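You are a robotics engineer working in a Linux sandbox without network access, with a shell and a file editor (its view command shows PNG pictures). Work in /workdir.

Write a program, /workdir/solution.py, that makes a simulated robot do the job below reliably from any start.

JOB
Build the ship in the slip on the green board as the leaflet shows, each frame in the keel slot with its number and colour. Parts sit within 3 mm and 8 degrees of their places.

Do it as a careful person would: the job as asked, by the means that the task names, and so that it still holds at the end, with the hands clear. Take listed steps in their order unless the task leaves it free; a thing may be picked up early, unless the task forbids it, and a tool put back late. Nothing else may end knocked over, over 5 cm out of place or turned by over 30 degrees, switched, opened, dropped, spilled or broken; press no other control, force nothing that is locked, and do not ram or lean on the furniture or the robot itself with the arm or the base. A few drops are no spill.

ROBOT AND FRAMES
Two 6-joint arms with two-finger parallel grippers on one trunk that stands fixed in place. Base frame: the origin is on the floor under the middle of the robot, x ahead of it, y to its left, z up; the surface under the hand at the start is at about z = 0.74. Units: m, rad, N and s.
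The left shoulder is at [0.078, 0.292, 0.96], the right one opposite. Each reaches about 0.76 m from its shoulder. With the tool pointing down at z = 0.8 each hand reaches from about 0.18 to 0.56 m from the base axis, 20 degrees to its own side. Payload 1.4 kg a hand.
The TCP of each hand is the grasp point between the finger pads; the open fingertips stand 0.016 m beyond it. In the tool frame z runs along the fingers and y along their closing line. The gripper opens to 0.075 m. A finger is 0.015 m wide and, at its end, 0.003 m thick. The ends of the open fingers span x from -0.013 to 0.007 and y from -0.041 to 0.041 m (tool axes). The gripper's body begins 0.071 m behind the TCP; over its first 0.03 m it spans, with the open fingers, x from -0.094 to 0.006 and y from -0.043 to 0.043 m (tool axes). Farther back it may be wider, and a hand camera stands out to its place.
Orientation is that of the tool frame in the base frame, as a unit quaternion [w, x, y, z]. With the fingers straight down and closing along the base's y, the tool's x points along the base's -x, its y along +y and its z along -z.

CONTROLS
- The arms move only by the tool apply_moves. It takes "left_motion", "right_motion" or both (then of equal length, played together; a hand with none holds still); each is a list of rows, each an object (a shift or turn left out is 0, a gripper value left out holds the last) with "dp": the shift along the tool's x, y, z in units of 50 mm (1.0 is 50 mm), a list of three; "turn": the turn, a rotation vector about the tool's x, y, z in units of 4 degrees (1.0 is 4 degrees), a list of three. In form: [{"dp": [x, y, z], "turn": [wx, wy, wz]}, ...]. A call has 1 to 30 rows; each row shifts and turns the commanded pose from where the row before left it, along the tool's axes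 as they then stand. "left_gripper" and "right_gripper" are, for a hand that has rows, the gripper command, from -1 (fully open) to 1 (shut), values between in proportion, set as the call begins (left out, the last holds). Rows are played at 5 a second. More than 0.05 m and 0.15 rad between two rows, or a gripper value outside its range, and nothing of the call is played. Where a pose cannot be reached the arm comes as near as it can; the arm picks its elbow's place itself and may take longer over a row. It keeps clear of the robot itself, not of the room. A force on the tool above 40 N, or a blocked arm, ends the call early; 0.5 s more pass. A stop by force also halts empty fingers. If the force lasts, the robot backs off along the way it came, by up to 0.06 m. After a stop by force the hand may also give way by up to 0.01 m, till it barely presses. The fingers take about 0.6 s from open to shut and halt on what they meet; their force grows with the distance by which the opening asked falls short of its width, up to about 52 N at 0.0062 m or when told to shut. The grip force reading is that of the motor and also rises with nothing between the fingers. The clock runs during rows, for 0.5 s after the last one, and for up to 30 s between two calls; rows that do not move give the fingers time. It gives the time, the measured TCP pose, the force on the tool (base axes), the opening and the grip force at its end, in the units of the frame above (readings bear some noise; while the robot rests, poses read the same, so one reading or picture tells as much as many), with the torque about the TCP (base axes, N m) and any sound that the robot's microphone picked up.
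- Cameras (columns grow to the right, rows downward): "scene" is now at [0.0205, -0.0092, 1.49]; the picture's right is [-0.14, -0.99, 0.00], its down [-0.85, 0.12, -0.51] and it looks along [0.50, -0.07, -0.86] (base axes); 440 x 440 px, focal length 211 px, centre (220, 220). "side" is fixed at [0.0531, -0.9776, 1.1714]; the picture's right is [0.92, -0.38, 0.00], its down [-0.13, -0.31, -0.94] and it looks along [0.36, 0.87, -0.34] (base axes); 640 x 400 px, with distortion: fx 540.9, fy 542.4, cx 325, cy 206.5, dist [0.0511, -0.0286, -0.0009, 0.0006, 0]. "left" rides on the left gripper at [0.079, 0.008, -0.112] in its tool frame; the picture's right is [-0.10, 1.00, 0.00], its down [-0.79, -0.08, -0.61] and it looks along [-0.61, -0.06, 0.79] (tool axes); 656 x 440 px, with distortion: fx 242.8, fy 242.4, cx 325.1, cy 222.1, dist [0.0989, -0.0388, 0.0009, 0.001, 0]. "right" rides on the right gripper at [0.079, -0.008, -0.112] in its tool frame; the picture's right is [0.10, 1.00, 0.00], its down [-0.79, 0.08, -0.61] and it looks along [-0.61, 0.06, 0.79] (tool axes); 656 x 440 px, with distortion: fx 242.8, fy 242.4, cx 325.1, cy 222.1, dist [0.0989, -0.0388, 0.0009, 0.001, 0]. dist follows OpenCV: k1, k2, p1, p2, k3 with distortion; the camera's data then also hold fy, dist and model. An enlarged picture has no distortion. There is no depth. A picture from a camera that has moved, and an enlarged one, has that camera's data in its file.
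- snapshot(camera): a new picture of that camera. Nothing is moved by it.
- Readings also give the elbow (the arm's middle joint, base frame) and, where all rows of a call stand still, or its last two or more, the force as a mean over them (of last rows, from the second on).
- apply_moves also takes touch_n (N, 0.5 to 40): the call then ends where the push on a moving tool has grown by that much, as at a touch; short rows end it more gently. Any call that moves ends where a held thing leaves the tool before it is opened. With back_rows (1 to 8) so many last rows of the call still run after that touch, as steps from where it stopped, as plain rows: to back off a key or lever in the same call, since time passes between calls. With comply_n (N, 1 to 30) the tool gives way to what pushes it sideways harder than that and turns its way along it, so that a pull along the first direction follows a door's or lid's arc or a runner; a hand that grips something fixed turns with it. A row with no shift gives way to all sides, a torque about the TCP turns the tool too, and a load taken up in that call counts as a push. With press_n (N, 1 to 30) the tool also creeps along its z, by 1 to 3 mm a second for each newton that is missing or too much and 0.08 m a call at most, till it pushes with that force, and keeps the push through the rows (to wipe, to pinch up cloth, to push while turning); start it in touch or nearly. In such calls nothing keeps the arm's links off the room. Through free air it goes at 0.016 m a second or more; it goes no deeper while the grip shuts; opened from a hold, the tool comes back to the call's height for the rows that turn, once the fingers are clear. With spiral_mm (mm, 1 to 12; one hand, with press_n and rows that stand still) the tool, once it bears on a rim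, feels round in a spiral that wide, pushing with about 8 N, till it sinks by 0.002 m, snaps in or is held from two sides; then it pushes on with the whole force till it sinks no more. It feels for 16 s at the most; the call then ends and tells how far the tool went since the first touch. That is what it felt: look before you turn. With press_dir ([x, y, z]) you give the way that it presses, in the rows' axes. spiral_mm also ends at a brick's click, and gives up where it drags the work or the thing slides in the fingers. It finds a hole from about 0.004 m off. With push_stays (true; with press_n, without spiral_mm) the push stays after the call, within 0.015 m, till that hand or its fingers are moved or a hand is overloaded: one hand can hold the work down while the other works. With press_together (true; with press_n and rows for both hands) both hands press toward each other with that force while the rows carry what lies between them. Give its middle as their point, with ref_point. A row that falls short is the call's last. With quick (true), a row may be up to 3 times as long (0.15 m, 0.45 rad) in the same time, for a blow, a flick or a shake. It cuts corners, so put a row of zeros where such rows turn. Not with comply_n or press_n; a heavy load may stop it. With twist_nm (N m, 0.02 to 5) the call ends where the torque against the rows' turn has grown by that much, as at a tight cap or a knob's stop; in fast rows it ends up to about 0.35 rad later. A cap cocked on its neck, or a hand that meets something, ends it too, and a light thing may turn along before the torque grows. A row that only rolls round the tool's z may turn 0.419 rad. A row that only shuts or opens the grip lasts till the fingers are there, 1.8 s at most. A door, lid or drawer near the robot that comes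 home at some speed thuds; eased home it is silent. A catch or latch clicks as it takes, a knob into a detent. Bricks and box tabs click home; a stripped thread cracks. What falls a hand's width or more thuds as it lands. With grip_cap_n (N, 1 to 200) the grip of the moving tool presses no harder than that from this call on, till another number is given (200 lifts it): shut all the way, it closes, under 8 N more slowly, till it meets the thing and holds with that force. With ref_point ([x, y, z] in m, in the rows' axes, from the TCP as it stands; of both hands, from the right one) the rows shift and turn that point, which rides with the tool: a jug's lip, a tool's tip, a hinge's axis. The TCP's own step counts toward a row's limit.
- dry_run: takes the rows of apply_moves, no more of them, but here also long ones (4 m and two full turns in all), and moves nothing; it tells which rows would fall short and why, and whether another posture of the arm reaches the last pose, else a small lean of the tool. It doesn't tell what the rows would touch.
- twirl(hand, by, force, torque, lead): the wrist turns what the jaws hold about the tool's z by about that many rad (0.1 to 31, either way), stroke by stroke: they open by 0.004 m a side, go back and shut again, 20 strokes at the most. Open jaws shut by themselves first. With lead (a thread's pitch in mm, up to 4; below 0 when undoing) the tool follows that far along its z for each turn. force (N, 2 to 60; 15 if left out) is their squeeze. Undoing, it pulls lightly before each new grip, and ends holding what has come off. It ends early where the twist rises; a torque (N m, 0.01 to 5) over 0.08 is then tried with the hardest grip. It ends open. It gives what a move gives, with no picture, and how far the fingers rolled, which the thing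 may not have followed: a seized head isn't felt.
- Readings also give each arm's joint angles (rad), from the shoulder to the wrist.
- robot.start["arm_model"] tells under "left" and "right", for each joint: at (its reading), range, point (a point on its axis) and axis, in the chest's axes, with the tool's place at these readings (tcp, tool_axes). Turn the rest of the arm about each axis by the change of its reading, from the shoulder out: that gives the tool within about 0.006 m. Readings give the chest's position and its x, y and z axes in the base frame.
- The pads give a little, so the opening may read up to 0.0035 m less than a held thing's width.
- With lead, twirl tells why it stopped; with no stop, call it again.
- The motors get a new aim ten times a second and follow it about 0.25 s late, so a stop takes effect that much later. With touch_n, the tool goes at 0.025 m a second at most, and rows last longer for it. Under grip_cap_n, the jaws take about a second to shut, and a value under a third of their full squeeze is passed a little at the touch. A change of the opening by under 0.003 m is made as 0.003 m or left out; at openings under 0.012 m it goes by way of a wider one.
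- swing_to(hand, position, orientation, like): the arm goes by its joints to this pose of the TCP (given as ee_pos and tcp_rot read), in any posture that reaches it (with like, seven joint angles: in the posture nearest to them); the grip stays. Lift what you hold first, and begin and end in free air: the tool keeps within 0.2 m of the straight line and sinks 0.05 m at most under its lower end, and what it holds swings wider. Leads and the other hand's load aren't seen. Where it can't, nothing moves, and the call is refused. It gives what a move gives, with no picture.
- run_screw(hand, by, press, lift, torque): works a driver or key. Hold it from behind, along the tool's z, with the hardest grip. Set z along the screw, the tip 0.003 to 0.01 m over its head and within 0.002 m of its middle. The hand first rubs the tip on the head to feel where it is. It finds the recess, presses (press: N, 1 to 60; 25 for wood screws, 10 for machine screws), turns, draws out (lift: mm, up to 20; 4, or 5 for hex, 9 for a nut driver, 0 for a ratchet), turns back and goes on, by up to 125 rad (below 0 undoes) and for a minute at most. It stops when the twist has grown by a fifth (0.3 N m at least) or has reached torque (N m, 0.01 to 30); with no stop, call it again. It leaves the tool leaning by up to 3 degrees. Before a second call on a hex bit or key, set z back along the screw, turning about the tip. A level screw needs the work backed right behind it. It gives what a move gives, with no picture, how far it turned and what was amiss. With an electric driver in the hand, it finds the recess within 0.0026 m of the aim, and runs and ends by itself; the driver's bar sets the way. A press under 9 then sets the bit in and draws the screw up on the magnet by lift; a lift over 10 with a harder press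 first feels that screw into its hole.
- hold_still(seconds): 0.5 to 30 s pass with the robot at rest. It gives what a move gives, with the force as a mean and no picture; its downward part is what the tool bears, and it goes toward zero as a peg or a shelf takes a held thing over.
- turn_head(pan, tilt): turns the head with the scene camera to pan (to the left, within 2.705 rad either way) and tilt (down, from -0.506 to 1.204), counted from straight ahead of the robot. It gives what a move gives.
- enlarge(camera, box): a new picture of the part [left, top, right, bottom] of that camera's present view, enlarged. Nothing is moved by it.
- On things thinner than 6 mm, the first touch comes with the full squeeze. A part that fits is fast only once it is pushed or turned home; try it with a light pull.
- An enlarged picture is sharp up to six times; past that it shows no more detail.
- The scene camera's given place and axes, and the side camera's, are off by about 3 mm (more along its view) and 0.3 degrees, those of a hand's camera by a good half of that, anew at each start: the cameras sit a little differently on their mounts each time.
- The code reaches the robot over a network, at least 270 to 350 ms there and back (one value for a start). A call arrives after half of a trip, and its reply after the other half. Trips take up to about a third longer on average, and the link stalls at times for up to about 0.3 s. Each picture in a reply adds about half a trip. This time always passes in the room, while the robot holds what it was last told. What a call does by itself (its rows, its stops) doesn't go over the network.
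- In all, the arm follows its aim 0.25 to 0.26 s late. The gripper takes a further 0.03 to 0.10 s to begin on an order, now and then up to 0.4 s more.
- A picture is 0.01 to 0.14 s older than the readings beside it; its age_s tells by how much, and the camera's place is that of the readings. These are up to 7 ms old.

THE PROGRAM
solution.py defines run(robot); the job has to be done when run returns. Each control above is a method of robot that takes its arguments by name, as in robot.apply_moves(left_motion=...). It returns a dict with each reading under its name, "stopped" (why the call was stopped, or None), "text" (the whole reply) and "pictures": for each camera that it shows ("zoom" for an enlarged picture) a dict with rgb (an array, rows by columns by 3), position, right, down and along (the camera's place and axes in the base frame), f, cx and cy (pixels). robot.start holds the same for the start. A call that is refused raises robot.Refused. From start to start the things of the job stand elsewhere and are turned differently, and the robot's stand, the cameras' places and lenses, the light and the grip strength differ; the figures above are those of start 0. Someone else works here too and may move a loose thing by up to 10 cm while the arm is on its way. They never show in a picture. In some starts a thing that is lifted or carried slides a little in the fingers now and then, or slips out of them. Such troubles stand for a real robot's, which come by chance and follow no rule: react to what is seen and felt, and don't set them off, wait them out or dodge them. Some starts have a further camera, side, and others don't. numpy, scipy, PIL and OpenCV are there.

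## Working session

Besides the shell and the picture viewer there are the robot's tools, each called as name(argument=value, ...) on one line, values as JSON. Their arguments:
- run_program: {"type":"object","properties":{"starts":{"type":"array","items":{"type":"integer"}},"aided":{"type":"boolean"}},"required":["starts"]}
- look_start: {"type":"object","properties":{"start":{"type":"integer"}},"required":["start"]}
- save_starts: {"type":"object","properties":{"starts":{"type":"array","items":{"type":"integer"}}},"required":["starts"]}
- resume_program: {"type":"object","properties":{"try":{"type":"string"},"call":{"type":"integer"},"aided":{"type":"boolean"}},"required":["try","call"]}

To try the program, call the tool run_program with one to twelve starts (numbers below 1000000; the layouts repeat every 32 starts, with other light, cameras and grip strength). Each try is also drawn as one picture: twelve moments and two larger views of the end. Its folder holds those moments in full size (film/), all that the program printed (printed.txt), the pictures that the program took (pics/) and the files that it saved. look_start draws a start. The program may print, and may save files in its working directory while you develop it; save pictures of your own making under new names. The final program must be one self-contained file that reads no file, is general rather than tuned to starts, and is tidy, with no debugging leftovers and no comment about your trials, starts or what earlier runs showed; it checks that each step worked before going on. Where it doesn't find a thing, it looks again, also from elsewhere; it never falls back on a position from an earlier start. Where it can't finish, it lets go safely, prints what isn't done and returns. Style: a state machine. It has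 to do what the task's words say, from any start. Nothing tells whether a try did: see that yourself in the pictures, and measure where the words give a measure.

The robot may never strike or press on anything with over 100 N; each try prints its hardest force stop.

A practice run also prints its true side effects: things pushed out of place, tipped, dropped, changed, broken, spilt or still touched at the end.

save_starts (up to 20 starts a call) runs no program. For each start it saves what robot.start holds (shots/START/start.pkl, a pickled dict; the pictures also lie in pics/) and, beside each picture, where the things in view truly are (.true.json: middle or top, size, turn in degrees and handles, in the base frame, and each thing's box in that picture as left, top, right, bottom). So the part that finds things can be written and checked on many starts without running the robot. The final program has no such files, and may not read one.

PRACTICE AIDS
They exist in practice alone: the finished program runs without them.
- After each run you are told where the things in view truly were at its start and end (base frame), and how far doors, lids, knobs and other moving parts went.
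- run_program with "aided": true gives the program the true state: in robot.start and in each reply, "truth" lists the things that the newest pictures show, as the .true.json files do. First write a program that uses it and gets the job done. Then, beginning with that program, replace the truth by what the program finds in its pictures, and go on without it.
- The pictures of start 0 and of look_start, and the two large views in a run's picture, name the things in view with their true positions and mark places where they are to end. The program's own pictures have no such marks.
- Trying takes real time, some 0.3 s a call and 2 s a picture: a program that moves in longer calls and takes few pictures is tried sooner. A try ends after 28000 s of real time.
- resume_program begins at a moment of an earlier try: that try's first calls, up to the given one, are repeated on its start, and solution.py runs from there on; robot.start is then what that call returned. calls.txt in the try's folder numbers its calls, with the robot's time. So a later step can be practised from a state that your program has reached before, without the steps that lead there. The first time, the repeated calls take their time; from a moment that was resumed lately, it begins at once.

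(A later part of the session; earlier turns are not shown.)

```bash
cd /workdir && cat src/10_base.py src/20_shape.py src/30_kit.py
```

```text
import copy
import itertools
from collections import namedtuple

import cv2
import numpy as np
from numpy.linalg import inv, norm
from scipy.spatial.transform import Rotation

MM = 0.001
DEG = np.pi / 180
HANDS = ("left", "right")
RNG = np.random.default_rng(0)


class Trouble(Exception):
    """A step that did not work out and may be tried again."""


# ----------------------------------------------------------------------------- geometry
# Poses are 4 x 4 matrices. Most of these helpers also take stacks of their arguments.

def skew(v):
    return np.cross(np.eye(3), np.asarray(v, float)[..., None, :])


def rot(vector):
    k, angle = skew(vector), norm(vector, axis=-1)[..., None, None]
    return np.eye(3) + np.sinc(angle / np.pi) * k + 0.5 * np.sinc(angle / (2 * np.pi)) ** 2 * k @ k


def rot_vector(matrix):
    return Rotation.from_matrix(matrix).as_rotvec()


def pose(place=(0, 0, 0), turn=np.eye(3)):
    out = np.zeros(np.broadcast_shapes(np.shape(place)[:-1], turn.shape[:-2]) + (4, 4))
    out[..., :3, :3], out[..., :3, 3], out[..., 3, 3] = turn, place, 1
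    return out


def flat_pose(x, y, z, yaw=0.0):
    return pose((x, y, z), rot((0, 0, yaw)))


def apply(T, points):
    shift = T[:3, 3] if T.ndim == 2 else T[..., None, :3, 3]
    return np.asarray(points) @ np.swapaxes(T[..., :3, :3], -1, -2) + shift


def shifted(T, shift):
    return pose(shift) @ T


def raised(T, height):
    return shifted(T, np.multiply.outer(height, (0, 0, 1)))


def turned_about(point, vector):
    return pose(point, rot(vector)) @ pose(-np.asarray(point))


def moving_ends(ends, shifts):
    """The motion that shifts two points by about so much each."""
    span = ends[..., 1, :] - ends[..., 0, :]
    turn = np.cross(span, shifts[1] - shifts[0]) / (np.sum(span ** 2, -1, keepdims=True) + 1e-9)
    return shifted(turned_about(ends[..., 0, :], turn), shifts[0])


def twist_pose(twist):
    return pose(twist[..., :3], rot(twist[..., 3:]))


def pose_twist(T):
    return np.concatenate([T[..., :3, 3], rot_vector(T[..., :3, :3])], -1)


def pose_gap(A, B):
    """Distance and angle between two poses."""
    twist = pose_twist(inv(A) @ B)
    return norm(twist[..., :3], axis=-1), norm(twist[..., 3:], axis=-1)


def blend(A, B, shares):
    return A @ twist_pose(np.multiply.outer(shares, pose_twist(inv(A) @ B)))


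def square_up(matrix):
    u, _, vt = np.linalg.svd(matrix)
    return u @ vt


def unit(v):
    return v / (norm(v, axis=-1, keepdims=True) + 1e-12)


def yaw_of(T):
    return np.arctan2(T[1, 0], T[0, 0])


def tilt_of(T):
    return np.arccos(np.clip(T[2, 2], -1, 1))


def tool_turn(yaw, lean):
    """Tool axes for fingers that point down, lean forward by `lean`, and are then turned by `yaw`."""
    return rot((0, 0, yaw)) @ rot((0, -lean, 0)) @ np.diag([-1.0, 1.0, -1.0])


def thinned(points, spacing):
    return points[np.unique(np.rint(points / spacing), axis=0, return_index=True)[1]]



# ----------------------------------------------------------------------------- shapes

class Shape:
    """A coloured polygon model, given in mm, with the edges that a picture can show."""

    def __init__(self):
        self.loops, self.normals, self.colours = [], [], []
        self.edge_rows = []
        self.lines = np.zeros((0, 2, 3))

    def face(self, loops, normal, colour):
        self.loops.append([np.asarray(loop, float) * MM for loop in loops])
        self.normals.append(unit(np.asarray(normal, float)))
        self.colours.append(colour)

    def edge(self, a, b, normal_a, normal_b, painted=False):
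        """A blunt edge between faces of one colour shows only where it is the outline."""
        blunt = not painted and np.dot(unit(normal_a), unit(normal_b)) > 0.85
        self.edge_rows.append(np.r_[a * MM, b * MM, normal_a, normal_b, blunt])

    def prism(self, outline, axis, low, high, colour, holes=()):
        """An outline with holes, in the other two axes, drawn out along `axis`."""
        across = [k for k in range(3) if k != axis]
        along = np.eye(3)[axis]
        rings = []
        for index, ring in enumerate([outline, *holes]):
            ring = np.asarray(ring, float)
            nxt = np.roll(ring, -1, 0)
            if (np.sum(ring[:, 0] * nxt[:, 1] - ring[:, 1] * nxt[:, 0]) > 0) != (index == 0):
                ring = ring[::-1]
            step = unit(np.roll(ring, -1, 0) - ring)
            points, normals = np.zeros((2, len(ring), 3))
            points[:, across] = ring
            normals[:, across] = np.c_[step[:, 1], -step[:, 0]]
            rings.append(points)
            for k, normal in enumerate(normals):
                a, b = points[k], points[(k + 1) % len(ring)]
                quad = [a + low * along, b + low * along, b + high * along, a + high * along]
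                self.face([quad], normal, colour)
                self.edge(quad[0], quad[1], normal, -along)
                self.edge(quad[3], quad[2], normal, along)
                self.edge(quad[0], quad[3], normal, normals[k - 1])
        self.face([ring + low * along for ring in rings], -along, colour)
        self.face([ring + high * along for ring in rings], along, colour)
        return self

    def box(self, xs, ys, zs, colour):
        return self.prism(list(zip(np.take(xs, [0, 1, 1, 0]), np.take(ys, [0, 0, 1, 1]))), 2, *zs, colour)

    def loft(self, rings, colour):
        """A body through a row of convex rings that have equally many corners."""
        rings = np.asarray(rings, float)
        centres = rings.mean(1)
        ahead = np.roll(rings, -1, 1)
        normals = unit(np.cross(ahead[1:] - rings[:-1], rings[1:] - ahead[:-1]))
        normals *= np.sign(np.sum(normals * (rings[:-1] - centres[:-1, None]), 2, keepdims=True))
        caps = unit(centres[[0, -1]] - centres[[1, -2]]) * (0, 0, 1)
        for ring, cap in zip(rings[[0, -1]], caps):
            self.face([ring], cap, colour)
        for j, k in np.ndindex(normals.shape[:2]):
            self.face([[rings[j, k], ahead[j, k], ahead[j + 1, k], rings[j + 1, k]]], normals[j, k], colour)
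            self.edge(rings[j, k], rings[j + 1, k], normals[j, k], normals[j, k - 1])
            self.edge(rings[j, k], ahead[j, k], normals[j, k], normals[j - 1, k] if j else caps[0])
        return self

    def lathe(self, profile, colours, centre=(0, 0), sides=24):
        """An upright round body; the (radius, height) profile runs outward, up, and inward."""
        profile = np.asarray(profile, float)
        if not isinstance(colours, list):
            colours = [colours] * (len(profile) - 1)
        angles = np.arange(sides + 1) * 2 * np.pi / sides
        middles = angles[:-1] + np.pi / sides
        rings = [np.c_[centre[0] + r * np.cos(angles), centre[1] + r * np.sin(angles), np.full(sides + 1, z)]
                 for r, z in profile]
        normals = [np.c_[dz * np.cos(middles), dz * np.sin(middles), np.full(sides, -dr)]
                   for dr, dz in unit(np.diff(profile, axis=0))]
        for j, colour in enumerate(colours):
            low, high, normal = rings[j], rings[j + 1], normals[j]
            level = profile[j, 1] == profile[j + 1, 1]
            if level:
                self.face([rings[i][:-1] for i in (j, j + 1) if profile[i, 0] > 0], normal[0], colour)
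            for k in range(sides):
                if not level:
                    self.face([[low[k], low[k + 1], high[k + 1], high[k]]], normal[k], colour)
                    self.edge(low[k], high[k], normal[k], normal[k - 1])
                if profile[j, 0] > 0:
                    self.edge(low[k], low[k + 1], normal[k], normals[j - 1][k], colour != colours[j - 1])
        return self

    def done(self):
        self.points = np.vstack([loop for face in self.loops for loop in face])
        sizes = [[len(loop) for loop in face] for face in self.loops]
        self.first = np.cumsum([0] + [sum(size) for size in sizes])
        self.cuts = [np.cumsum(size)[:-1] for size in sizes]
        self.normals = np.array(self.normals)
        self.colours = np.array(self.colours, float)
        self.edges = np.array(self.edge_rows)
        self.low, self.high = self.points.min(0), self.points.max(0)
        self.corners = np.array(list(itertools.product(*zip(self.low, self.high))))
        self.middle = (self.low + self.high) / 2
        return self

    def surface(self, spacing):
        """Points spread evenly over the faces, and the face of each."""
        points, faces = [], []
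        for index, (loops, normal) in enumerate(zip(self.loops, self.normals)):
            along = unit(loops[0][1] - loops[0][0])
            axes = np.array([along, np.cross(normal, along)])
            flat = [((loop - loops[0][0]) @ axes.T / spacing).astype(np.float32) for loop in loops]
            ranges = [np.arange(low + RNG.random(), high) for low, high in zip(flat[0].min(0), flat[0].max(0))]
            for spot in itertools.product(*ranges):
                if sum(cv2.pointPolygonTest(ring, spot, False) > 0 for ring in flat) % 2:
                    points.append(loops[0][0] + spacing * np.array(spot) @ axes)
                    faces.append(index)
        return np.array(points), np.array(faces)

    def skin(self, spacing):
        """Points on the edges and faces, for telling whether the shape would touch something."""
        beads = [np.linspace(edge[:3], edge[3:6], 2 + int(norm(edge[3:6] - edge[:3]) / spacing)) for edge in self.edges]
        return thinned(np.vstack(beads + [self.surface(1.5 * spacing)[0]]), 0.7 * spacing)


class Node:
    """A pose in the base frame, or one that rides on a parent node."""

    def __init__(self, local, parent=None):
        self.local, self.parent = local, parent

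    @property
    def pose(self):
        return self.local if self.parent is None else self.parent.pose @ self.local

    def hang_on(self, parent):
        self.put(self.pose, parent)

    def put(self, T, parent):
        self.local, self.parent = T if parent is None else inv(parent.pose) @ T, parent

    def rides_on(self, node):
        return self is node or (self.parent is not None and self.parent.rides_on(node))


class Body(Node):
    def __init__(self, shape, local, parent=None):
        super().__init__(local, parent)
        self.shape = shape

# ----------------------------------------------------------------------------- the kit
# Sizes are in mm. Every part has the axes that it has in the finished ship: x across it,
# y towards the stern, z up. The board's origin lies on its top, under the middle of the slip.

GREEN, BENCH, RUBBER, STEEL = (68, 122, 92), (200, 165, 112), (58, 58, 60), (75, 75, 75)
PLY, BLOCK, BEECH = (214, 186, 140), (190, 160, 115), (196, 146, 98)
PLANK, WALNUT, SPAR = (168, 130, 86), (122, 88, 68), (165, 115, 72)
ROOF, WHITE, HOOP = (135, 100, 78), (215, 215, 210), (45, 40, 35)
BRASS, DULL_BRASS = (215, 175, 55), (135, 120, 25)
BANDS = {1: (185, 50, 50), 2: (235, 125, 45), 3: (240, 205, 65), 4: (70, 160, 75), 5: (55, 150, 160),
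         6: (55, 85, 175), 7: (125, 68, 160), 8: (232, 140, 185), 9: (55, 55, 58)}
FRAME_WIDTH = {1: 58, 2: 71, 3: 80, 4: 86, 5: 90, 6: 83, 7: 75, 8: 64, 9: 46}
BOARD_X, BOARD_Y, BOARD_THICK = (-205, 125), (-430, 430), 5
RACKS = [(-100, 262 + 46 * k) for k in range(4)] + [(40, 216 + 46 * k) for k in range(5)]
KEEL_STAND = (-140, 5)
MAST_STANDS = [(15, -192), (85, -192)]
GROOVE_FLOOR, KEEL_TOP, DECK_TOP = 14, 61.3, 4


def rectangle(half_x, half_y, y=0):
    return [(-half_x, y - half_y), (half_x, y - half_y), (half_x, y + half_y), (-half_x, y + half_y)]


def mirrored(half):
    return half + [(-a, b) for a, b in half[::-1]]


def slot_y(number):
    return 150 - 30 * number


def board_shape():
    shape = Shape().box(BOARD_X, BOARD_Y, (-BOARD_THICK, 0), GREEN)
    dot = 860 / 1024                                    # the grid is printed on a raster this fine
    ys = (np.floor((np.arange(-400, 401, 20) + 430) / dot) + 0.5) * dot - 430
    shape.lines = MM * np.array([[(x, -400, 0), (x, 400, 0)] for x in range(-190, 111, 20)] +
                                [[(-190, y, 0), (110, y, 0)] for y in ys])
    return shape.done()


def bench_shape():
    return Shape().box((-235, 500), (-1000, 1000), (-40, -BOARD_THICK), BENCH).done()


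def slip_shape():
    shape = Shape().prism(rectangle(41.4, 149.5), 2, 0, 5, RUBBER).prism(rectangle(40, 148), 2, 5, 13.1, BEECH)
    return shape.prism(rectangle(11.5, 138.9), 2, 13.1, 27.7, BEECH, [rectangle(2.65, 130.4)]).done()


def stands_shape():
    shape = Shape()
    for sides in (np.array([2.9, 7.9]), np.array([-7.9, -2.9])):
        for x, y in RACKS:
            shape.box((x - 22, x + 22), y + sides, (0, 10), BLOCK)
        for y in (KEEL_STAND[1] - 82.5, KEEL_STAND[1] + 82.5):
            shape.box(KEEL_STAND[0] + sides, (y - 17.5, y + 17.5), (0, 10), BLOCK)
    for centre in MAST_STANDS:
        shape.prism(np.add(rectangle(9.5, 9.5), centre), 2, 0, 10, PLY, [np.add(rectangle(4.5, 4.5), centre)])
    return shape.done()


def keel_shape():
    top = KEEL_TOP
    cuts = [(slot_y(n), [(4, top), (2.8, top - 2), (2.8, 37.8)]) for n in BANDS]
    cuts += [(y, [(4.8, top), (4.8, 68.2), (3.7, 70.2)]) for y in (135, 15, -15, -135)]
    outline = [(-130, 2), (-128.5, 0), (128.5, 0), (130, 2), (130, 13), (134, 36.5), (154, 45.5), (160, top)]
    for y, half in sorted(cuts, reverse=True):
        outline += [(y + a, z) for a, z in mirrored(half)]
    outline += [(-160, top), (-160, 68), (-191, 76), (-191, 71.5), (-165, 64), (-156, 42), (-145, 24), (-130, 15)]
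    shape = Shape().prism(outline, 0, -2.5, 2.5, PLY)
    for n, colour in BANDS.items():
        shape.box((-2.6, 2.6), (slot_y(n) - 5, slot_y(n) + 5), (26.7, 37.7), colour)
    return shape.done()


def frame_shape(number):
    w = FRAME_WIDTH[number] / 2
    half = [(2.75, 22.3), (2.75, 2), (3.9, 0), (0.3 * w, 0.2), (0.6 * w, 3), (0.77 * w, 8), (0.9 * w, 17),
            (0.975 * w, 30), (w, 46), (w, 56), (w - 2.7, 56), (w - 3.4, 54), (w - 3.4, 46)]
    shape = Shape().prism(mirrored(half), 1, -2.52, 2.52, PLY)
    return shape.box((-13, 13), (-2.62, 2.62), (40.1, 46.2), BANDS[number]).done()


def deck_shape(side, holes, hatch_y, hatch_half, socket_y, rings):
    shape = Shape().prism(mirrored(side), 2, 0, DECK_TOP, PLANK, [rectangle(2.76, 5.3, y) for y in holes])
    shape.prism(rectangle(18.45, hatch_half + 3.05, hatch_y), 2, DECK_TOP, 12.9, WALNUT,
                [rectangle(15.4, hatch_half, hatch_y)])
    for centre, inner, outer, top in [((0, socket_y), 4.25, 7.46, 19.9)] + rings:
        shape.lathe([(outer, DECK_TOP), (outer, top), (inner, top), (inner, DECK_TOP)], WALNUT, centre)
    return shape.done()


def fore_deck_shape():
    side = [(39, 74), (35.4, 45), (31.5, 15), (26, -15), (17, -45), (5.7, -76.5)]
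    return deck_shape(side, (60, -60), 29, 15.4, -7, [((0, -37), 8.95, 10.9, 8.9)])


def aft_deck_shape():
    side = [(16.7, 78.5), (23.8, 41), (29.6, 11), (34, -19), (37.1, -49), (39, -78)]
    return deck_shape(side, (56, -64), 7, 23.4, -39, [((x, -53), 6.9, 8.85, 8.9) for x in (-25, 25)])


def house_shape():
    return Shape().prism(rectangle(15.05, 23), 2, 0.6, 27, WHITE).prism(rectangle(17, 25), 2, 27, 28.3, ROOF).done()


def grating_shape():
    return Shape().prism(rectangle(15, 15), 2, 0.5, 21, WALNUT).done()


def cask_shape():
    lower = [(0, 0), (5.65, 0), (6.3, 1), (6.75, 5), (6.85, 6.25)]
    profile = lower + [(7.2, 10)] + [(r, 20 - z) for r, z in lower[::-1]]
    return Shape().lathe(profile, [SPAR] * 3 + [HOOP, SPAR, SPAR, HOOP, SPAR, SPAR, BEECH]).done()


def capstan_shape():
    profile = [(0, 0), (7.4, 0), (8.4, 1), (8.4, 6), (6.7, 9), (6.2, 14.9), (8.5, 17.1), (8.5, 20.1), (0, 22)]
    return Shape().lathe(profile, [DULL_BRASS] * 7 + [BRASS]).done()


def mast_shape():
    profile = [(0, 0), (3, 0), (4.02, 1.5), (3.75, 95.5), (8.85, 97.8), (8.85, 101), (2.95, 101), (1.9, 137.5), (0, 138)]
    return Shape().lathe(profile, [SPAR] * 3 + [WALNUT] * 3 + [SPAR] * 2).done()


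def finger_shape(side):
    """A finger in the tool's axes, with the hand shut; it lies on the `side` (1 or -1) of the closing line."""
    sections = [(15.8, -4.5, 6, 0, 1.4), (13.5, -7, 6.5, 0, 2.05), (-2, -17, 6.5, 0, 4.8), (-11.5, -25, 6.5, 0, 6.45),
                (-20, -33, 6.5, 1, 10), (-40, -62, 6.5, 2.3, 18.4), (-48, -90, 6.5, 2.8, 22), (-62, -90, 6.5, 3, 26)]
    rings = [[(x, side * y, z) for x, y in ((x0, y0), (x1, y0), (x1, y1), (x0, y1))] for z, x0, x1, y0, y1 in sections]
    return Shape().loft(rings, STEEL).done()


def palm_shape():
    """The gripper behind its fingers, with the camera on its rod, in the tool's axes."""
    shape = Shape().box((-94, 6), (-48, 48), (-86, -62), STEEL).box((-96, -72), (-14, 14), (-108, -86), STEEL)
    shape.lathe([(0, -195), (30, -195), (30, -86), (0, -86)], STEEL, (-44, 0), 10)
    return shape.box((-15, 68), (-10, 10), (-126, -118), STEEL).box((66, 100), (-21, 21), (-138, -104), STEEL).done()


def shelf_shape():
    """The beam that carries the robot's arms, in the base frame."""
    return Shape().box((-140, 164), (-437, 437), (818, 860), RUBBER).done()


# How each kind of part is handled, in mm and degrees.
#   spots    points in the part where the pads may close on it
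#   widths   the part's width between the pads, for each direction of the tool in which it may be taken
#   lean     the tool's best lean
#   turns    how many turns about its z leave the part looking the same
#   ends     the y of the two ends that have to find their way in, or 0 for a short part
#   gates    heights of the leading and the trailing end over the seat, from clear of it to home
#   play     shifts and turns by which it can move in its seat
#   falls    turns about x and y that lay it on a side
#   stands   where on the board it is kept, if it has a stand
Kind = namedtuple("Kind", "spots widths lean turns ends gates play falls stands", defaults=[(), ()])
ALL_ROUND, HOME = range(0, 360, 15), (-2, -2)
KEEL = Kind([(0, y, 49) for y in (0, -15, 15, -45, 45)], {90: 5, 270: 5}, 5, 1, (-128, 128),
            [(19, 32), (6, 19), (3, 5), HOME], (0.2, 0.4, 0.2, 0.05, 1, 0.05),
            [(0, 90), (0, -90)], [KEEL_STAND])
FRAME = Kind([(x, 0, 40) for x in (-14, -17, -20, -23, 14, 17, 20, 23)], {0: 5, 180: 5}, 25, 1, (0, 0),
             [(50, 50), (34, 34), (17, 17), HOME], (0.3, 0.3, 0.3, 1, 1, 3), [(90, 0), (-90, 0)], RACKS)
DECK_GATES, DECK_PLAY = [(12.5, 21), (3.5, 12.5), (1.5, 3), HOME], (0.3, 0.4, 0.3, 0.1, 1, 0.2)
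AFT_DECK = Kind([(0, -39, 16.5)], dict.fromkeys(ALL_ROUND, 15), 10, 1, (-64, 56), DECK_GATES, DECK_PLAY)
FORE_DECK = Kind([(0, -7, 16.5)], dict.fromkeys(ALL_ROUND, 15), 10, 1, (-60, 60), DECK_GATES, DECK_PLAY)
BOX_GATES, BOX_PLAY = [(12.5, 12.5), (3.5, 3.5), HOME], (0.3, 0.3, 0.3, 0.3, 0.3, 1)
HOUSE = Kind([(0, 0, 23)], {0: 50, 90: 34, 180: 50, 270: 34}, 10, 2, (0, 0), BOX_GATES, BOX_PLAY,
             [(86, 0), (0, 86)])
GRATING = Kind([(0, 0, 20)], dict.fromkeys((0, 90, 180, 270), 30), 5, 4, (0, 0), BOX_GATES, BOX_PLAY, [(90, 0)])
PEG_GATES, PEG_PLAY = [(8.5, 8.5), (0, 0), HOME], (0.4, 0.4, 0.3, 1, 1, 0)
CASK = Kind([(0, 0, 16.5)], dict.fromkeys(ALL_ROUND, 14), 10, 24, (0, 0), PEG_GATES, PEG_PLAY, [(90, 0)])
CAPSTAN = Kind([(0, 0, 17)], dict.fromkeys(ALL_ROUND, 17), 10, 24, (0, 0), PEG_GATES, PEG_PLAY, [(90, 0)])
MAST = Kind([(0, 0, 116)], dict.fromkeys(ALL_ROUND, 5), 10, 24, (0, 0),
            [(19.5, 19.5), (10.5, 10.5), HOME], (0.3, 0.3, 0.3, 1, 1, 0), [(87.2, 0)], MAST_STANDS)
LEANS = np.arange(-42, 61, 7)
PAD = np.array([-1, 0, 9]) * MM                          # the middle of the pads, in the tool's axes


class Part(Body):
    """A part of the kit. It is to end at `seat` on its `host`, in the leaflet's step `step`."""

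    def __init__(self, name, step, kind, shape, host, seat):
        super().__init__(shape, pose())
        self.name, self.step, self.kind, self.host = name, step, kind, host
        self.seat = pose(np.array(seat) * MM)
        self.found = self.seated = False
        self.failures = 0
        self.skin = shape.skin(0.006)
        self.surface, self.faces = shape.surface(norm(shape.high - shape.low) / 28)
        self.round = kind.turns > 4
        self.size = norm((shape.high - shape.low)[:2])
        tipped = rot(np.array([(0, 0, 0)] + [(*fall, 0) for fall in kind.falls]) * DEG)
        places = -(tipped @ shape.middle) * (1, 1, 0) - (shape.points @ tipped[:, 2].T).min(0)[:, None] * (0, 0, 1)
        self.rests = pose(places, tipped)
        spots = np.array(kind.spots, float) * MM
        self.spots = spots[np.abs(spots[:, 0]) < shape.high[0] - 0.004 * (spots[:, 0] != 0)]
        self.widths = np.array(list(kind.widths.values())) * MM
        turns = np.array([[tool_turn(yaw * DEG, lean * DEG) for lean in LEANS] for yaw in kind.widths])
        self.grips = pose(self.spots[:, None, None], turns) @ pose(-PAD)

    def leeway(self, shift, turn, pivot, axes=np.eye(3)):
        """Like the plain leeway, but without the spin of a round part, which no picture shows."""
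        return leeway(shift, turn, pivot, axes) * np.r_[1, 1, 1, 1, 1, not self.round][:, None]

    def play(self):
        play = np.array(self.kind.play)
        return leeway(play[:3] * MM, play[3:] * DEG)

    def ends(self, grips):
        """The leading and the trailing end for each grip: the end on the camera's side leads."""
        ends = np.outer(self.kind.ends, (0, MM, 0))
        return np.where(grips[..., 1:2, :1] < 0, ends, ends[::-1])

    def twins(self, T):
        """The poses in which the part looks just as it does at T."""
        return T @ pose(turn=rot(np.outer(np.arange(self.kind.turns) * 2 * np.pi / self.kind.turns, (0, 0, 1))))

    def nearest_twin(self, T):
        """The twin of T that is turned most nearly as the part now is."""
        step = 1e-6 if self.round else 2 * np.pi / self.kind.turns
        return T @ flat_pose(0, 0, 0, step * np.round(yaw_of(inv(T) @ self.pose) / step))


def kit(slip):
    """All parts, in the leaflet's order."""
    keel = Part("keel", 2, KEEL, keel_shape(), slip, (0, 0, GROOVE_FLOOR))
    frames = [Part(f"frame {n}", 3 + (n > 5), FRAME, frame_shape(n), keel, (0, slot_y(n), 15.7)) for n in BANDS]
    aft = Part("aft deck", 5, AFT_DECK, aft_deck_shape(), keel, (0, 79, KEEL_TOP))
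    fore = Part("fore deck", 5, FORE_DECK, fore_deck_shape(), keel, (0, -75, KEEL_TOP))
    return [keel, *frames, aft, fore,
            Part("deckhouse", 6, HOUSE, house_shape(), aft, (0, 7, DECK_TOP)),
            Part("grating", 6, GRATING, grating_shape(), fore, (0, 29, DECK_TOP)),
            Part("far cask", 7, CASK, cask_shape(), aft, (25, -53, DECK_TOP)),
            Part("near cask", 7, CASK, cask_shape(), aft, (-25, -53, DECK_TOP)),
            Part("capstan", 7, CAPSTAN, capstan_shape(), fore, (0, -37, DECK_TOP)),
            Part("aft mast", 8, MAST, mast_shape(), aft, (0, -39, DECK_TOP)),
            Part("fore mast", 8, MAST, mast_shape(), fore, (0, -7, DECK_TOP))]
```

```bash
cd /workdir && cat src/50_arm.py src/55_room.py src/70_plan.py
```

```text
# ----------------------------------------------------------------------------- arms

def reading_pose(reply, hand):
    w, x, y, z = reply[hand + "_tcp_rot"]
    return pose(reply[hand + "_ee_pos"], Rotation.from_quat([x, y, z, w]).as_matrix())


class Linkage:
    """One arm's joints, and how its true pose differs from what the motors read.

    The difference is learnt from the pictures: an offset for each joint, a shift of the whole arm,
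    a twist of the tool, and the sag of three joints.
    """
    JOINTS = [0, 1, 3, 4, 5, 6]
    DOUBT = np.r_[np.array([1, 1.5, 1.5, 4, 3, 4]) * DEG, [0.03] * 3, [0.003] * 3, [0.4 * DEG] * 3, 0.02, 0.04, 0.06]
    SCATTER = np.diag(np.r_[[0.001] * 3, [0.25 * DEG] * 3] ** 2)

    def __init__(self, start, hand):
        model = start["arm_model"][hand]
        chest = pose(start["chest position"], square_up(np.array(start["chest axes"]).T))
        self.zero = np.array(model["at"])[self.JOINTS]
        self.low, self.high = np.array(model["range"])[self.JOINTS].T
        self.points = apply(chest, np.array(model["point"])[self.JOINTS])
        self.axes = unit(np.array(model["axis"])[self.JOINTS]) @ chest[:3, :3].T
        self.tool = chest @ pose(model["tcp"], square_up(np.array(model["tool_axes"]).T))
        self.cross = skew(self.axes)
        self.error, self.doubt = np.zeros(len(self.DOUBT)), np.diag(self.DOUBT ** 2)
        self.learn(self.zero, self.tool, np.diag([0.009 ** 2] * 3 + [1.0] * 3))

    def chain(self, q):
        """The tool's pose, and each joint's axis and a point on it."""
        angle = (q - self.zero)[..., None, None]
        turns = np.eye(3) + np.sin(angle) * self.cross + (1 - np.cos(angle)) * (self.cross @ self.cross)
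        links = pose(self.points - (turns @ self.points[..., None])[..., 0], turns)
        frames = np.stack(list(itertools.accumulate(np.moveaxis(links, -3, 0), np.matmul)), -3)
        axes = (frames[..., :3, :3] @ self.axes[..., None])[..., 0]
        points = (frames[..., :3, :3] @ self.points[..., None])[..., 0] + frames[..., :3, 3]
        return frames[..., 5, :, :] @ self.tool, axes, points

    def read_pose(self, q):
        return self.chain(q)[0]

    def true_chain(self, q, error):
        T, axes, points = self.chain(q)
        levers = (points[..., 5:, :] + T[..., None, :3, 3]) / 2 - points[..., 1:4, :]
        bent = q + error[..., :6]
        bent[..., 1:4] += error[..., 15:] * np.cross(axes[..., 1:4, :], levers)[..., 2]
        T, axes, points = self.chain(bent)
        return shifted(T, error[..., 6:9]) @ twist_pose(error[..., 9:15]), axes, points + error[..., None, 6:9]

    def true_pose(self, q):
        return self.true_chain(q, self.error)[0]

    def sensitivity(self, q):
        nudged = self.true_chain(q, self.error + 1e-5 * np.eye(len(self.error)))[0]
        return pose_twist(inv(self.true_pose(q)) @ nudged).T / 1e-5

    def pose_doubt(self, q):
        slope = self.sensitivity(q)
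        return slope @ self.doubt @ slope.T + self.SCATTER

    def learn(self, q, seen, covariance):
        slope = self.sensitivity(q)
        gain = self.doubt @ slope.T @ inv(slope @ self.doubt @ slope.T + covariance + self.SCATTER)
        self.error = self.error + gain @ pose_twist(inv(self.true_pose(q)) @ seen)
        self.doubt = self.doubt - gain @ slope @ self.doubt + np.diag((0.004 * self.DOUBT) ** 2)

    def seeds(self, goals):
        """Postures to start from, with the elbow up and the wrist unflipped."""
        way = goals[:, :3, 3] - 0.15 * goals[:, :3, 2] - 0.044 * goals[:, :3, 0] - self.points[0]
        q = np.tile([0, 0.4, 1.6, 0.9, np.pi / 2, 0], (len(goals), 1))
        q[:, 0] = np.arctan2(way[:, 1], way[:, 0]) * self.axes[0, 2]
        twist = inv(self.read_pose(q)) @ goals
        roll = np.arctan2(twist[:, 1, 0] - twist[:, 0, 1], twist[:, 0, 0] + twist[:, 1, 1])
        q[:, 5] = np.clip(roll * (self.axes[5] @ self.tool[:3, 2]), self.low[5], self.high[5])
        return q

    def solve(self, goals, seeds=None, true=True):
        """For a stack of tool poses, the joint readings that come nearest, and which of them get there."""
        q = self.seeds(goals) if seeds is None else np.array(np.broadcast_to(seeds, (len(goals), 6)))
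        weight, size, active = np.array([1, 1, 1, 0.2, 0.2, 0.2]), np.full(len(q), np.inf), np.arange(len(q))
        for step in range(30):
            T, axes, points = self.true_chain(q[active], self.error) if true else self.chain(q[active])
            miss = weight * np.c_[(goals[active] - T)[:, :3, 3], rot_vector((goals[active] @ inv(T))[:, :3, :3])]
            last, size[active] = size[active], norm(miss, axis=1)
            going = (size[active] > 2e-5) & ((step < 6) | (size[active] < 0.95 * last))
            active, miss = active[going], miss[going]
            if not len(active):
                break
            slope = np.concatenate([np.cross(axes, T[:, None, :3, 3] - points), axes], 2)[going] * weight
            damping = (1e-5 + 0.1 * size[active, None, None] ** 2) * np.eye(6)
            change = np.linalg.solve(slope @ slope.swapaxes(1, 2) + damping, slope @ miss[..., None])[..., 0]
            change /= np.maximum(1, 2 * np.abs(change).max(1, keepdims=True))
            q[active] = np.clip(q[active] + change, self.low, self.high)
        return q, size < 2e-4


class Arm:
    """One arm with its hand and camera: where it is, and the calls that move it."""
    FULL_OPENING = 0.075
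    ROW_UNITS = np.repeat([0.05, 4 * DEG], 3)
    ROW_GRAIN = np.repeat([0.0001, 0.01 * DEG], 3)          # the robot plays rows in whole multiples of these
    WIND_UP = np.array([1, 0, 0, 0, 1, 1]) * 0.6 * DEG      # takes up the slack in the joints that bear no weight
    CREEP = 0.0015                          # the length of a row in slow moves

    def __init__(self, robot, hand):
        self.robot, self.hand, self.side = robot, hand, 1 if hand == "left" else -1
        self.linkage = Linkage(robot.start, hand)
        self.lens = robot.start["pictures"][hand]
        self.tool = Node(pose())
        self.camera = Node(inv(reading_pose(robot.start, hand)) @ camera_pose(self.lens), self.tool)
        self.fingers = [Body(finger_shape(side), pose(), self.tool) for side in (1, -1)]
        self.finger_skins = [np.vstack([fine[fine[:, 2] > -0.01], finger.shape.skin(0.008)])
                             for finger in self.fingers for fine in [finger.shape.skin(0.003)]]
        self.palm_skin = palm_shape().skin(0.013)
        self.drift = pose()                 # what the last picture showed beyond the linkage's model
        self.fresh = True                   # no picture has been taken since the last long move
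        self.lag = np.zeros(6)              # how far the soft joints trail the command as the hand comes down
        self.command = None
        self.parked = self.calibrated = False
        self.read(robot.start)

    def read(self, reply):
        seed = np.array(reply[self.hand + "_joint angles"])[Linkage.JOINTS]
        self.q = self.linkage.solve(reading_pose(reply, self.hand)[None], seed, true=False)[0][0]
        self.width = reply[self.hand + "_grip_width"]
        self.tool.local = self.linkage.true_pose(self.q) @ self.drift
        for finger, side in zip(self.fingers, (1, -1)):
            finger.local = pose((0, side * self.width / 2, 0))

    def doubt(self):
        """The leeway of the tool's pose before a picture is fitted."""
        if self.fresh:
            return 1.3 * np.linalg.cholesky(self.linkage.pose_doubt(self.q))
        return leeway(0.0008, 0.25 * DEG)

    def trust(self, covariance):
        """Takes over the tool's pose as a picture has just shown it."""
        if self.fresh:
            self.linkage.learn(self.q, self.tool.local, covariance)
        self.drift, self.fresh = inv(self.linkage.true_pose(self.q)) @ self.tool.local, False

    def park_pose(self):
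        return pose((0.14, self.side * 0.6, 0.99), tool_turn(self.side * 75 * DEG, 15 * DEG))

    def skin(self, width):
        spread = [skin + (0, side * width / 2, 0) for skin, side in zip(self.finger_skins, (1, -1))]
        return np.vstack(spread + [self.palm_skin])

    def view(self, points=None):
        """A picture from the hand's camera: the whole one, or an enlarged part that holds the points."""
        size = np.array(self.lens["rgb"].shape[1::-1])
        low, high = np.zeros(2), size
        if points is not None:
            seen = apply(inv(self.camera.pose), points)
            uv = self.lens["f"] * seen[:, :2] / np.maximum(seen[:, 2:], 0.02) + (self.lens["cx"], self.lens["cy"])
            low, high = np.clip(uv.min(0) - 12, 0, size), np.clip(uv.max(0) + 12, 0, size)
        half = size * np.clip(np.max((high - low) / size), 0.3, 1) / 2
        middle = np.clip((low + high) / 2, half, size - half)
        box = np.rint(np.r_[middle - half, middle + half]).astype(int).tolist()
        return View(self.robot.enlarge(camera=self.hand, box=box)["pictures"]["zoom"], self.camera)

    def swing(self, T):
        """Goes to a pose by the robot's own means, after which its command is known exactly."""
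        x, y, z, w = Rotation.from_matrix(T[:3, :3]).as_quat()
        reply = self.robot.swing_to(hand=self.hand, position=T[:3, 3].tolist(), orientation=[w, x, y, z])
        self.command, self.drift, self.fresh = T, pose(), True
        self.read(reply)

    def play(self, joints, opening=None):
        """One row for each of the postures; with an opening, the fingers are set as the rows begin."""
        self.parked = False
        for first in range(0, len(joints), 30):
            rows, command = [], self.command
            for T in self.linkage.read_pose(joints[first:first + 30]):
                step = np.rint(pose_twist(inv(command) @ T) / self.ROW_GRAIN) * self.ROW_GRAIN
                command = command @ twist_pose(step)
                shift, turn = (step / self.ROW_UNITS).reshape(2, 3).tolist()
                rows.append({"dp": shift, "turn": turn})
            call = {self.hand + "_motion": rows}
            if opening is not None:
                call[self.hand + "_gripper"] = float(1 - 2 * min(opening / self.FULL_OPENING, 1))
            reply = self.robot.apply_moves(**call)
            self.command = command
            self.read(reply)
            if reply["stopped"]:
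                self.command = reading_pose(reply, self.hand)
                raise Trouble(f"the {self.hand} arm was stopped: {reply['stopped']}")

    def aim(self):
        return self.linkage.solve(self.command[None], self.q, true=False)[0][0]

    def follow(self, postures, pace=1.0, opening=None):
        """Goes through postures that lie close together, starting and ending gently."""
        postures = np.vstack([self.aim(), postures])
        poses = self.linkage.read_pose(postures)
        shift, turn = pose_gap(poses[:-1], poses[1:])
        way = np.r_[0, np.cumsum(np.maximum(shift / 0.042, turn / 0.12) + 1e-9)] / pace
        speeds = np.ones(int(way[-1]) + 3)
        speeds[[0, -2, -1]] = 0.45, 0.55, 0.2
        marks = np.cumsum(speeds) / speeds.sum() * way[-1]
        self.play(np.stack([np.interp(marks, way, joint) for joint in postures.T], 1), opening)

    def postures(self, poses):
        """Joint readings for tool poses near the present one."""
        q = self.linkage.solve(poses @ inv(self.drift), self.q)[0]
        if pose_gap(self.linkage.true_pose(q) @ self.drift, poses)[0].max() > 0.006:
            raise Trouble(f"the {self.hand} arm cannot reach that far")
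        return q

    def aimed_pose(self):
        return self.linkage.true_pose(self.aim() - self.lag) @ self.drift

    def line(self, start, end, step):
        """Commands for a straight move in steps of about that length, which ends gently."""
        shift, turn = pose_gap(start, end)
        speeds = np.r_[np.ones(1 + int(max(shift, 0.2 * turn) / step)), 0.5]
        return self.postures(blend(start, end, np.cumsum(speeds) / speeds.sum())) + self.lag

    def glide(self, T, step):
        self.play(self.line(self.aimed_pose(), T, step))

    def descend(self, top, T):
        """Comes slowly down from one pose to another, always in the same way, so that the joints trail alike."""
        start = self.aimed_pose()
        rise = top[2, 3] - start[2, 3]
        corner = raised(start, rise) if rise > 0 else raised(top, -rise)
        up = np.vstack([self.line(start, corner, 0.006), self.line(corner, top, 0.006)])
        down = self.line(top, T, self.CREEP)
        wound = np.r_[np.linspace(0, 1, len(up)) ** 3, np.maximum(1 - np.arange(1, len(down) + 1) / min(len(down), 8), 0)]
        self.play(np.vstack([up, down]) + wound[:, None] * self.WIND_UP)

    def lower(self, T):
        """Comes down to a pose in free air, and learns how far the joints trail."""
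        self.descend(raised(T, 0.012), T)
        trail = self.aim() - self.q - self.lag
        if np.abs(trail).max() < 1.5 * DEG:
            self.lag += 0.3 * trail

    def travel(self, path, pace, opening=None):
        """A long move, after which nothing that the last picture showed holds any more."""
        self.drift, self.fresh = pose(), True
        self.follow(path[1:] + self.lag, pace, opening)

    def inward(self):
        """The level direction from the tool to the shoulder. An upward force bends the arm the other way."""
        return unit((self.linkage.points[0] - self.tool.pose[:3, 3]) * (1, 1, 0))

    def set_fingers(self, opening):
        self.play(np.tile(self.aim(), (4, 1)), opening)


# ----------------------------------------------------------------------------- room to move

class Relief:
    """The height of everything on the bench, grown by a row of margins, and the robot's own beam."""
    MARGINS = np.array([0, 1, 2, 3, 5, 8, 12, 18])
    CORNER, SIZE = np.array([-0.1, -0.9]), (950, 1700)

    def __init__(self, board, bodies):
        x, y = np.ogrid[:self.SIZE[0], :self.SIZE[1]]
        x, y = x + (self.CORNER[0] - board[0, 3]) / MM, y + (self.CORNER[1] - board[1, 3]) / MM
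        leaflet = np.clip(1.6 * (x - 150), 0, 270) * (np.abs(y) < 260)
        clutter = 50.0 * ((y < -590) | (y > 495))
        heights = (np.maximum(leaflet, clutter) + board[2, 3] / MM - BOARD_THICK).astype(np.float32)
        tops = []
        for body in bodies:
            T, shape = body.pose, body.shape
            for k in np.flatnonzero(shape.normals @ T[2, :3] > 0.01):
                points = apply(T, shape.points[shape.first[k]:shape.first[k + 1]])
                tops.append((points[:, 2].max() / MM, np.split((points[:, :2] - self.CORNER) / MM, shape.cuts[k])))
        drawn = np.zeros(self.SIZE, np.float32)
        for height, loops in sorted(tops, key=lambda top: top[0]):
            cv2.fillPoly(drawn, [np.rint(8 * loop[:, ::-1]).astype(np.int32) for loop in loops], height, shift=3)
        layers = [np.maximum(heights, drawn)]
        for grow in np.diff(self.MARGINS).tolist():
            disc = cv2.getStructuringElement(cv2.MORPH_ELLIPSE, (2 * grow + 1, 2 * grow + 1))
            layers.append(cv2.dilate(layers[-1], disc) + grow)
        self.layers = cv2.merge(layers).reshape(-1, len(layers))

    def clearance(self, points):
        """For each set of points, the largest of the margins that it keeps, or -1, in mm."""
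        cell = np.clip(np.rint((points[..., :2] - self.CORNER) / MM).astype(int), 0, np.array(self.SIZE) - 1)
        over = points[..., 2:].astype(np.float32) / MM > self.layers[cell[..., 0] * self.SIZE[1] + cell[..., 1]]
        return np.r_[-1, self.MARGINS][over.all(-2).sum(-1)]


SHELF = shelf_shape()


def robot_gap(points, joints):
    """For each set of points, how far it keeps from the beam and from the arm's own upper links, in mm."""
    beam = norm(np.maximum(np.maximum(SHELF.low - points, points - SHELF.high), 0), axis=-1)
    shoulder, upper = joints[..., 1:2, :], joints[..., 2:3, :] - joints[..., 1:2, :]
    share = np.clip(np.sum((points - shoulder) * upper, -1) / np.sum(upper ** 2, -1), -0.3, 1)
    link = norm(points - shoulder - share[..., None] * upper, axis=-1) - 0.045
    return np.minimum(beam, link).min(-1) / MM


def link_points(joints):
    """Points on the underside of the forearm and the wrist."""
    centres = np.stack([(joints[:, 2] + joints[:, 3]) / 2, joints[:, 3], joints[:, 4]], 1)
    ring = 0.04 * np.array([(1, 0, -0.5), (-1, 0, -0.5), (0, 1, -0.5), (0, -1, -0.5), (0, 0, -1)])
    return (centres[:, :, None] + ring).reshape(len(joints), -1, 3)


def room_at(arm, q, skin, relief):
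    """For each posture, the clearance from the things on the bench and from the robot itself."""
    T, _, joints = arm.linkage.true_chain(q, arm.linkage.error)
    points = apply(T, skin)
    return relief.clearance(np.concatenate([points, link_points(joints)], 1)), robot_gap(points, joints)


def strain(linkage, q):
    """How awkward each posture is: near full stretch or near a joint's stop."""
    joints = linkage.chain(q)[2]
    stretch = norm(joints[:, 3] - joints[:, 1], axis=1)
    spare = np.minimum(q - linkage.low, linkage.high - q).min(1)
    cost = np.maximum((stretch - 0.46) / 0.03, 0) ** 2 + np.maximum((0.25 - spare) / 0.1, 0) ** 2
    return np.where((stretch > 0.508) | (spare < 0.06), np.inf, cost)


def find_path(arm, goal, skin, relief):
    """Postures from the present one to `goal` that keep clear: straight, or lifted and bowed aside."""
    linkage, ends = arm.linkage, np.array([arm.q, goal])
    poses = linkage.true_pose(ends)
    tops = np.r_[np.arange(poses[:, 2, 3].min(), 1.06, 0.015), RNG.uniform(poses[:, 2, 3].min(), 1.06, 150)]
    shifts = RNG.normal(0, 0.05, (len(tops), 2, 3)) * (np.arange(len(tops)) >= len(tops) - 150)[:, None, None]
    shifts[..., 2] = np.maximum(tops[:, None] - poses[:, 2, 3], 0)
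    vias = linkage.solve(shifted(poses, shifts).reshape(-1, 4, 4), np.tile(ends, (len(tops), 1)))[0].reshape(-1, 2, 6)
    routes = np.concatenate([np.tile(ends[:1], (len(tops), 1, 1)), vias, np.tile(ends[1:], (len(tops), 1, 1))], 1)
    lengths = 0.5 * np.abs(np.diff(routes, axis=1)).max(2)
    end_room = room_at(arm, ends, skin, relief)
    for margin, robot_margin in ((18, 30), (12, 20), (5, 10)):
        for index in np.argsort(lengths.sum(1) + norm(shifts[..., :2], axis=2).sum(1)):
            way = np.r_[0, np.cumsum(lengths[index] + 1e-9)]
            marks = np.linspace(0, way[-1], 3 + int(way[-1] / 0.012))
            path = np.stack([np.interp(marks, way, joint) for joint in routes[index].T], 1)
            slack = np.maximum(np.c_[marks, way[-1] - marks] - 0.02, 0) * 150 - 2
            needs = [np.minimum((room + slack).min(1), most) for room, most in zip(end_room, (margin, robot_margin))]
            if all((room >= need[sample]).all() for sample in (slice(2, None, 5), slice(None))
                   for room, need in zip(room_at(arm, path[sample], skin, relief), needs)):
                return path
    raise Trouble(f"there is no clear way for the {arm.hand} arm")



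# ----------------------------------------------------------------------------- grips and places

Place = namedtuple("Place", "host local gates")         # a pose on a host, and the heights on the way down to it
Plan = namedtuple("Plan", "cost arm grip width place")
SET_DOWN_GATES = [(6, 6), HOME]
SPARE = 0.010                                           # the fingers open this much wider than the part
TIGHTNESS = [-1, 0, 1, 2, 3, 5, 8, 12], [np.inf, np.inf, 9, 5, 2.5, 1, 0.3, 0]


def tightness(room):
    return np.array(TIGHTNESS[1] + [0])[np.searchsorted(TIGHTNESS[0], room)]


def tool_costs(arm, stages, skin, relief):
    """How bad it is for the arm to take up, one after another, the tool poses in each column of `stages`."""
    which, seeds, sums = np.flatnonzero(stages[0][:, 2, 2] < -0.3), None, 0
    costs = np.full(len(stages[0]), np.inf)
    for tools in stages:
        if len(which):
            q, reached = arm.linkage.solve(tools[which], seeds)
            sums = sums + np.where(reached, strain(arm.linkage, q) / 2, np.inf)
            which, seeds, sums = which[sums < np.inf], q[sums < np.inf], sums[sums < np.inf]
        if len(which):
            room, gap = room_at(arm, seeds, skin, relief)
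            sums += tightness(room) + np.where(gap < 8, np.inf, np.maximum(30 - gap, 0) / 8)
    costs[which] = sums
    return costs


def grip_costs(arm, part, T, relief, wanted, gate=(0, 0)):
    """How bad each of the wanted grips is for the arm, with the part at T and on its way there through a gate."""
    costs = np.full(part.grips.shape[:3], np.inf)
    for width in np.unique(part.widths):
        chosen = wanted & (part.widths == width)[:, None]
        grips = part.grips[chosen]
        tilted = T @ moving_ends(part.ends(grips), np.outer(np.subtract(gate, gate[0]), (0, 0, MM))) @ grips
        costs[chosen] = tool_costs(arm, [T @ grips, raised(tilted, 0.04)], arm.skin(width + SPARE), relief)
    return costs


def own_costs(arm, part, board):
    """How bad each grip is in itself: by its lean and its spot, and by the room that the part leaves the hand."""
    T = raised(board, 0.2)
    relief = Relief(board, [Body(part.shape, T)])
    room = np.stack([relief.clearance(apply(T @ part.grips[:, k], arm.skin(width + SPARE)))
                     for k, width in enumerate(part.widths)], 1)
    spots = norm(part.spots - part.spots[0], axis=1)[:, None, None] / 0.03
    return tightness(room) / 2 + ((LEANS - part.kind.lean) / 20) ** 2 + spots


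def best_pairing(part, pick, place, upright):
    """The cheapest grip for taking the part and putting it down: its cost, its index, and the twin it ends as."""
    turns = part.kind.turns if upright else 1
    step = len(part.widths) // turns
    totals = np.stack([pick + np.roll(place, -twin * step, 1) for twin in range(turns)])
    twin, *index = np.unravel_index(np.argmin(totals), totals.shape)
    return totals.min(), tuple(index), twin


def free_spots(bench, part, relief, near):
    """Yields poses where the part can rest on the board as it now does, the nearest to `near` first."""
    rest = min(part.rests, key=lambda rest: norm(rest[2, :3] - part.pose[2, :3]))
    spots = np.array(list(itertools.product(np.arange(-0.19, 0.12, 0.015), np.arange(-0.4, 0.4, 0.015))))
    spots = spots[np.argsort(norm(apply(bench.board.pose, np.c_[spots, np.zeros(len(spots))])[:, :2] - near, axis=1))]
    taken = {}
    for spot, yaw in itertools.product(spots, np.array([0, 45, -45, 90, -90, 135, -135, 180]) * DEG):
        local = flat_pose(*spot, 0, yaw) @ rest
        if over_edge(apply(local, part.shape.corners)).max() > -0.003:
            continue
        if all(norm(spot - other) > 0.04 for other in taken.setdefault(yaw, [])):
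            if relief.clearance(apply(raised(bench.board.pose @ local, 0.013), part.skin)) >= 12:
                taken[yaw].append(spot)
                yield local


def hemmed_in(bench, arms):
    """A loose part that the growing ship would put out of reach, if there is one."""
    finals = {bench.slip: bench.slip.pose}
    for index, part in enumerate(bench.parts):
        if part.found and not part.seated and not part.kind.stands:
            ship = [Body(other.shape, finals[other]) for other in bench.parts[:index]]
            later = Relief(bench.board.pose, bench.landmarks + ship + [p for p in bench.parts[index + 1:] if p.found])
            own = own_costs(arms[0], part, bench.board.pose)
            then, now = (min((own + grip_costs(arm, part, part.pose, relief, own < np.inf)).min() for arm in arms)
                         for relief in (later, bench.relief(but=part)))
            if then > now + 4:
                return part
        finals[part] = finals[part.host] @ part.seat
    return None


def make_plan(bench, arms, part, aside=False):
    """The arm and the grip that bring the part to its seat, or else to a spot from where another grip can."""
    relief, own = bench.relief(but=part), own_costs(arms[0], part, bench.board.pose)
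    picks = {arm: own + grip_costs(arm, part, part.pose, relief, own < np.inf) for arm in arms}
    seats = {arm: grip_costs(arm, part, part.host.pose @ part.seat, relief, own < np.inf, part.kind.gates[0])
             for arm in arms}
    plans = [Plan(np.inf, *[None] * 4)]
    for arm in arms * (not aside):
        cost, index, twin = best_pairing(part, picks[arm], seats[arm], True)
        place = Place(part.host, part.twins(part.seat)[twin], part.kind.gates)
        plans.append(Plan(cost + 0.7 * arm.parked, arm, part.grips[index], part.widths[index[1]], place))
    first, second = (min(arms, key=lambda arm: (costs[arm] + own).min()) for costs in (picks, seats))
    bound = picks[first].min() + (seats[second] + own).min() + 9
    near = (0.34, 0.12 * (first.side + second.side))
    for local in itertools.islice(free_spots(bench, part, relief, near), 60):
        if min(plan.cost for plan in plans) <= bound + 2:
            break
        between = {arm: grip_costs(arm, part, bench.board.pose @ local, relief, own < np.inf) for arm in {first, second}}
        cost, index, _ = best_pairing(part, picks[first], between[first], False)
        onward = best_pairing(part, own + between[second], seats[second], True)[0]
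        plans.append(Plan(cost + onward + 9, first, part.grips[index], part.widths[index[1]],
                          Place(bench.board, local, SET_DOWN_GATES)))
    plan = min(plans, key=lambda plan: plan.cost)
    if plan.cost == np.inf:
        raise Trouble(f"no grip brings the {part.name} to its place")
    return plan
```

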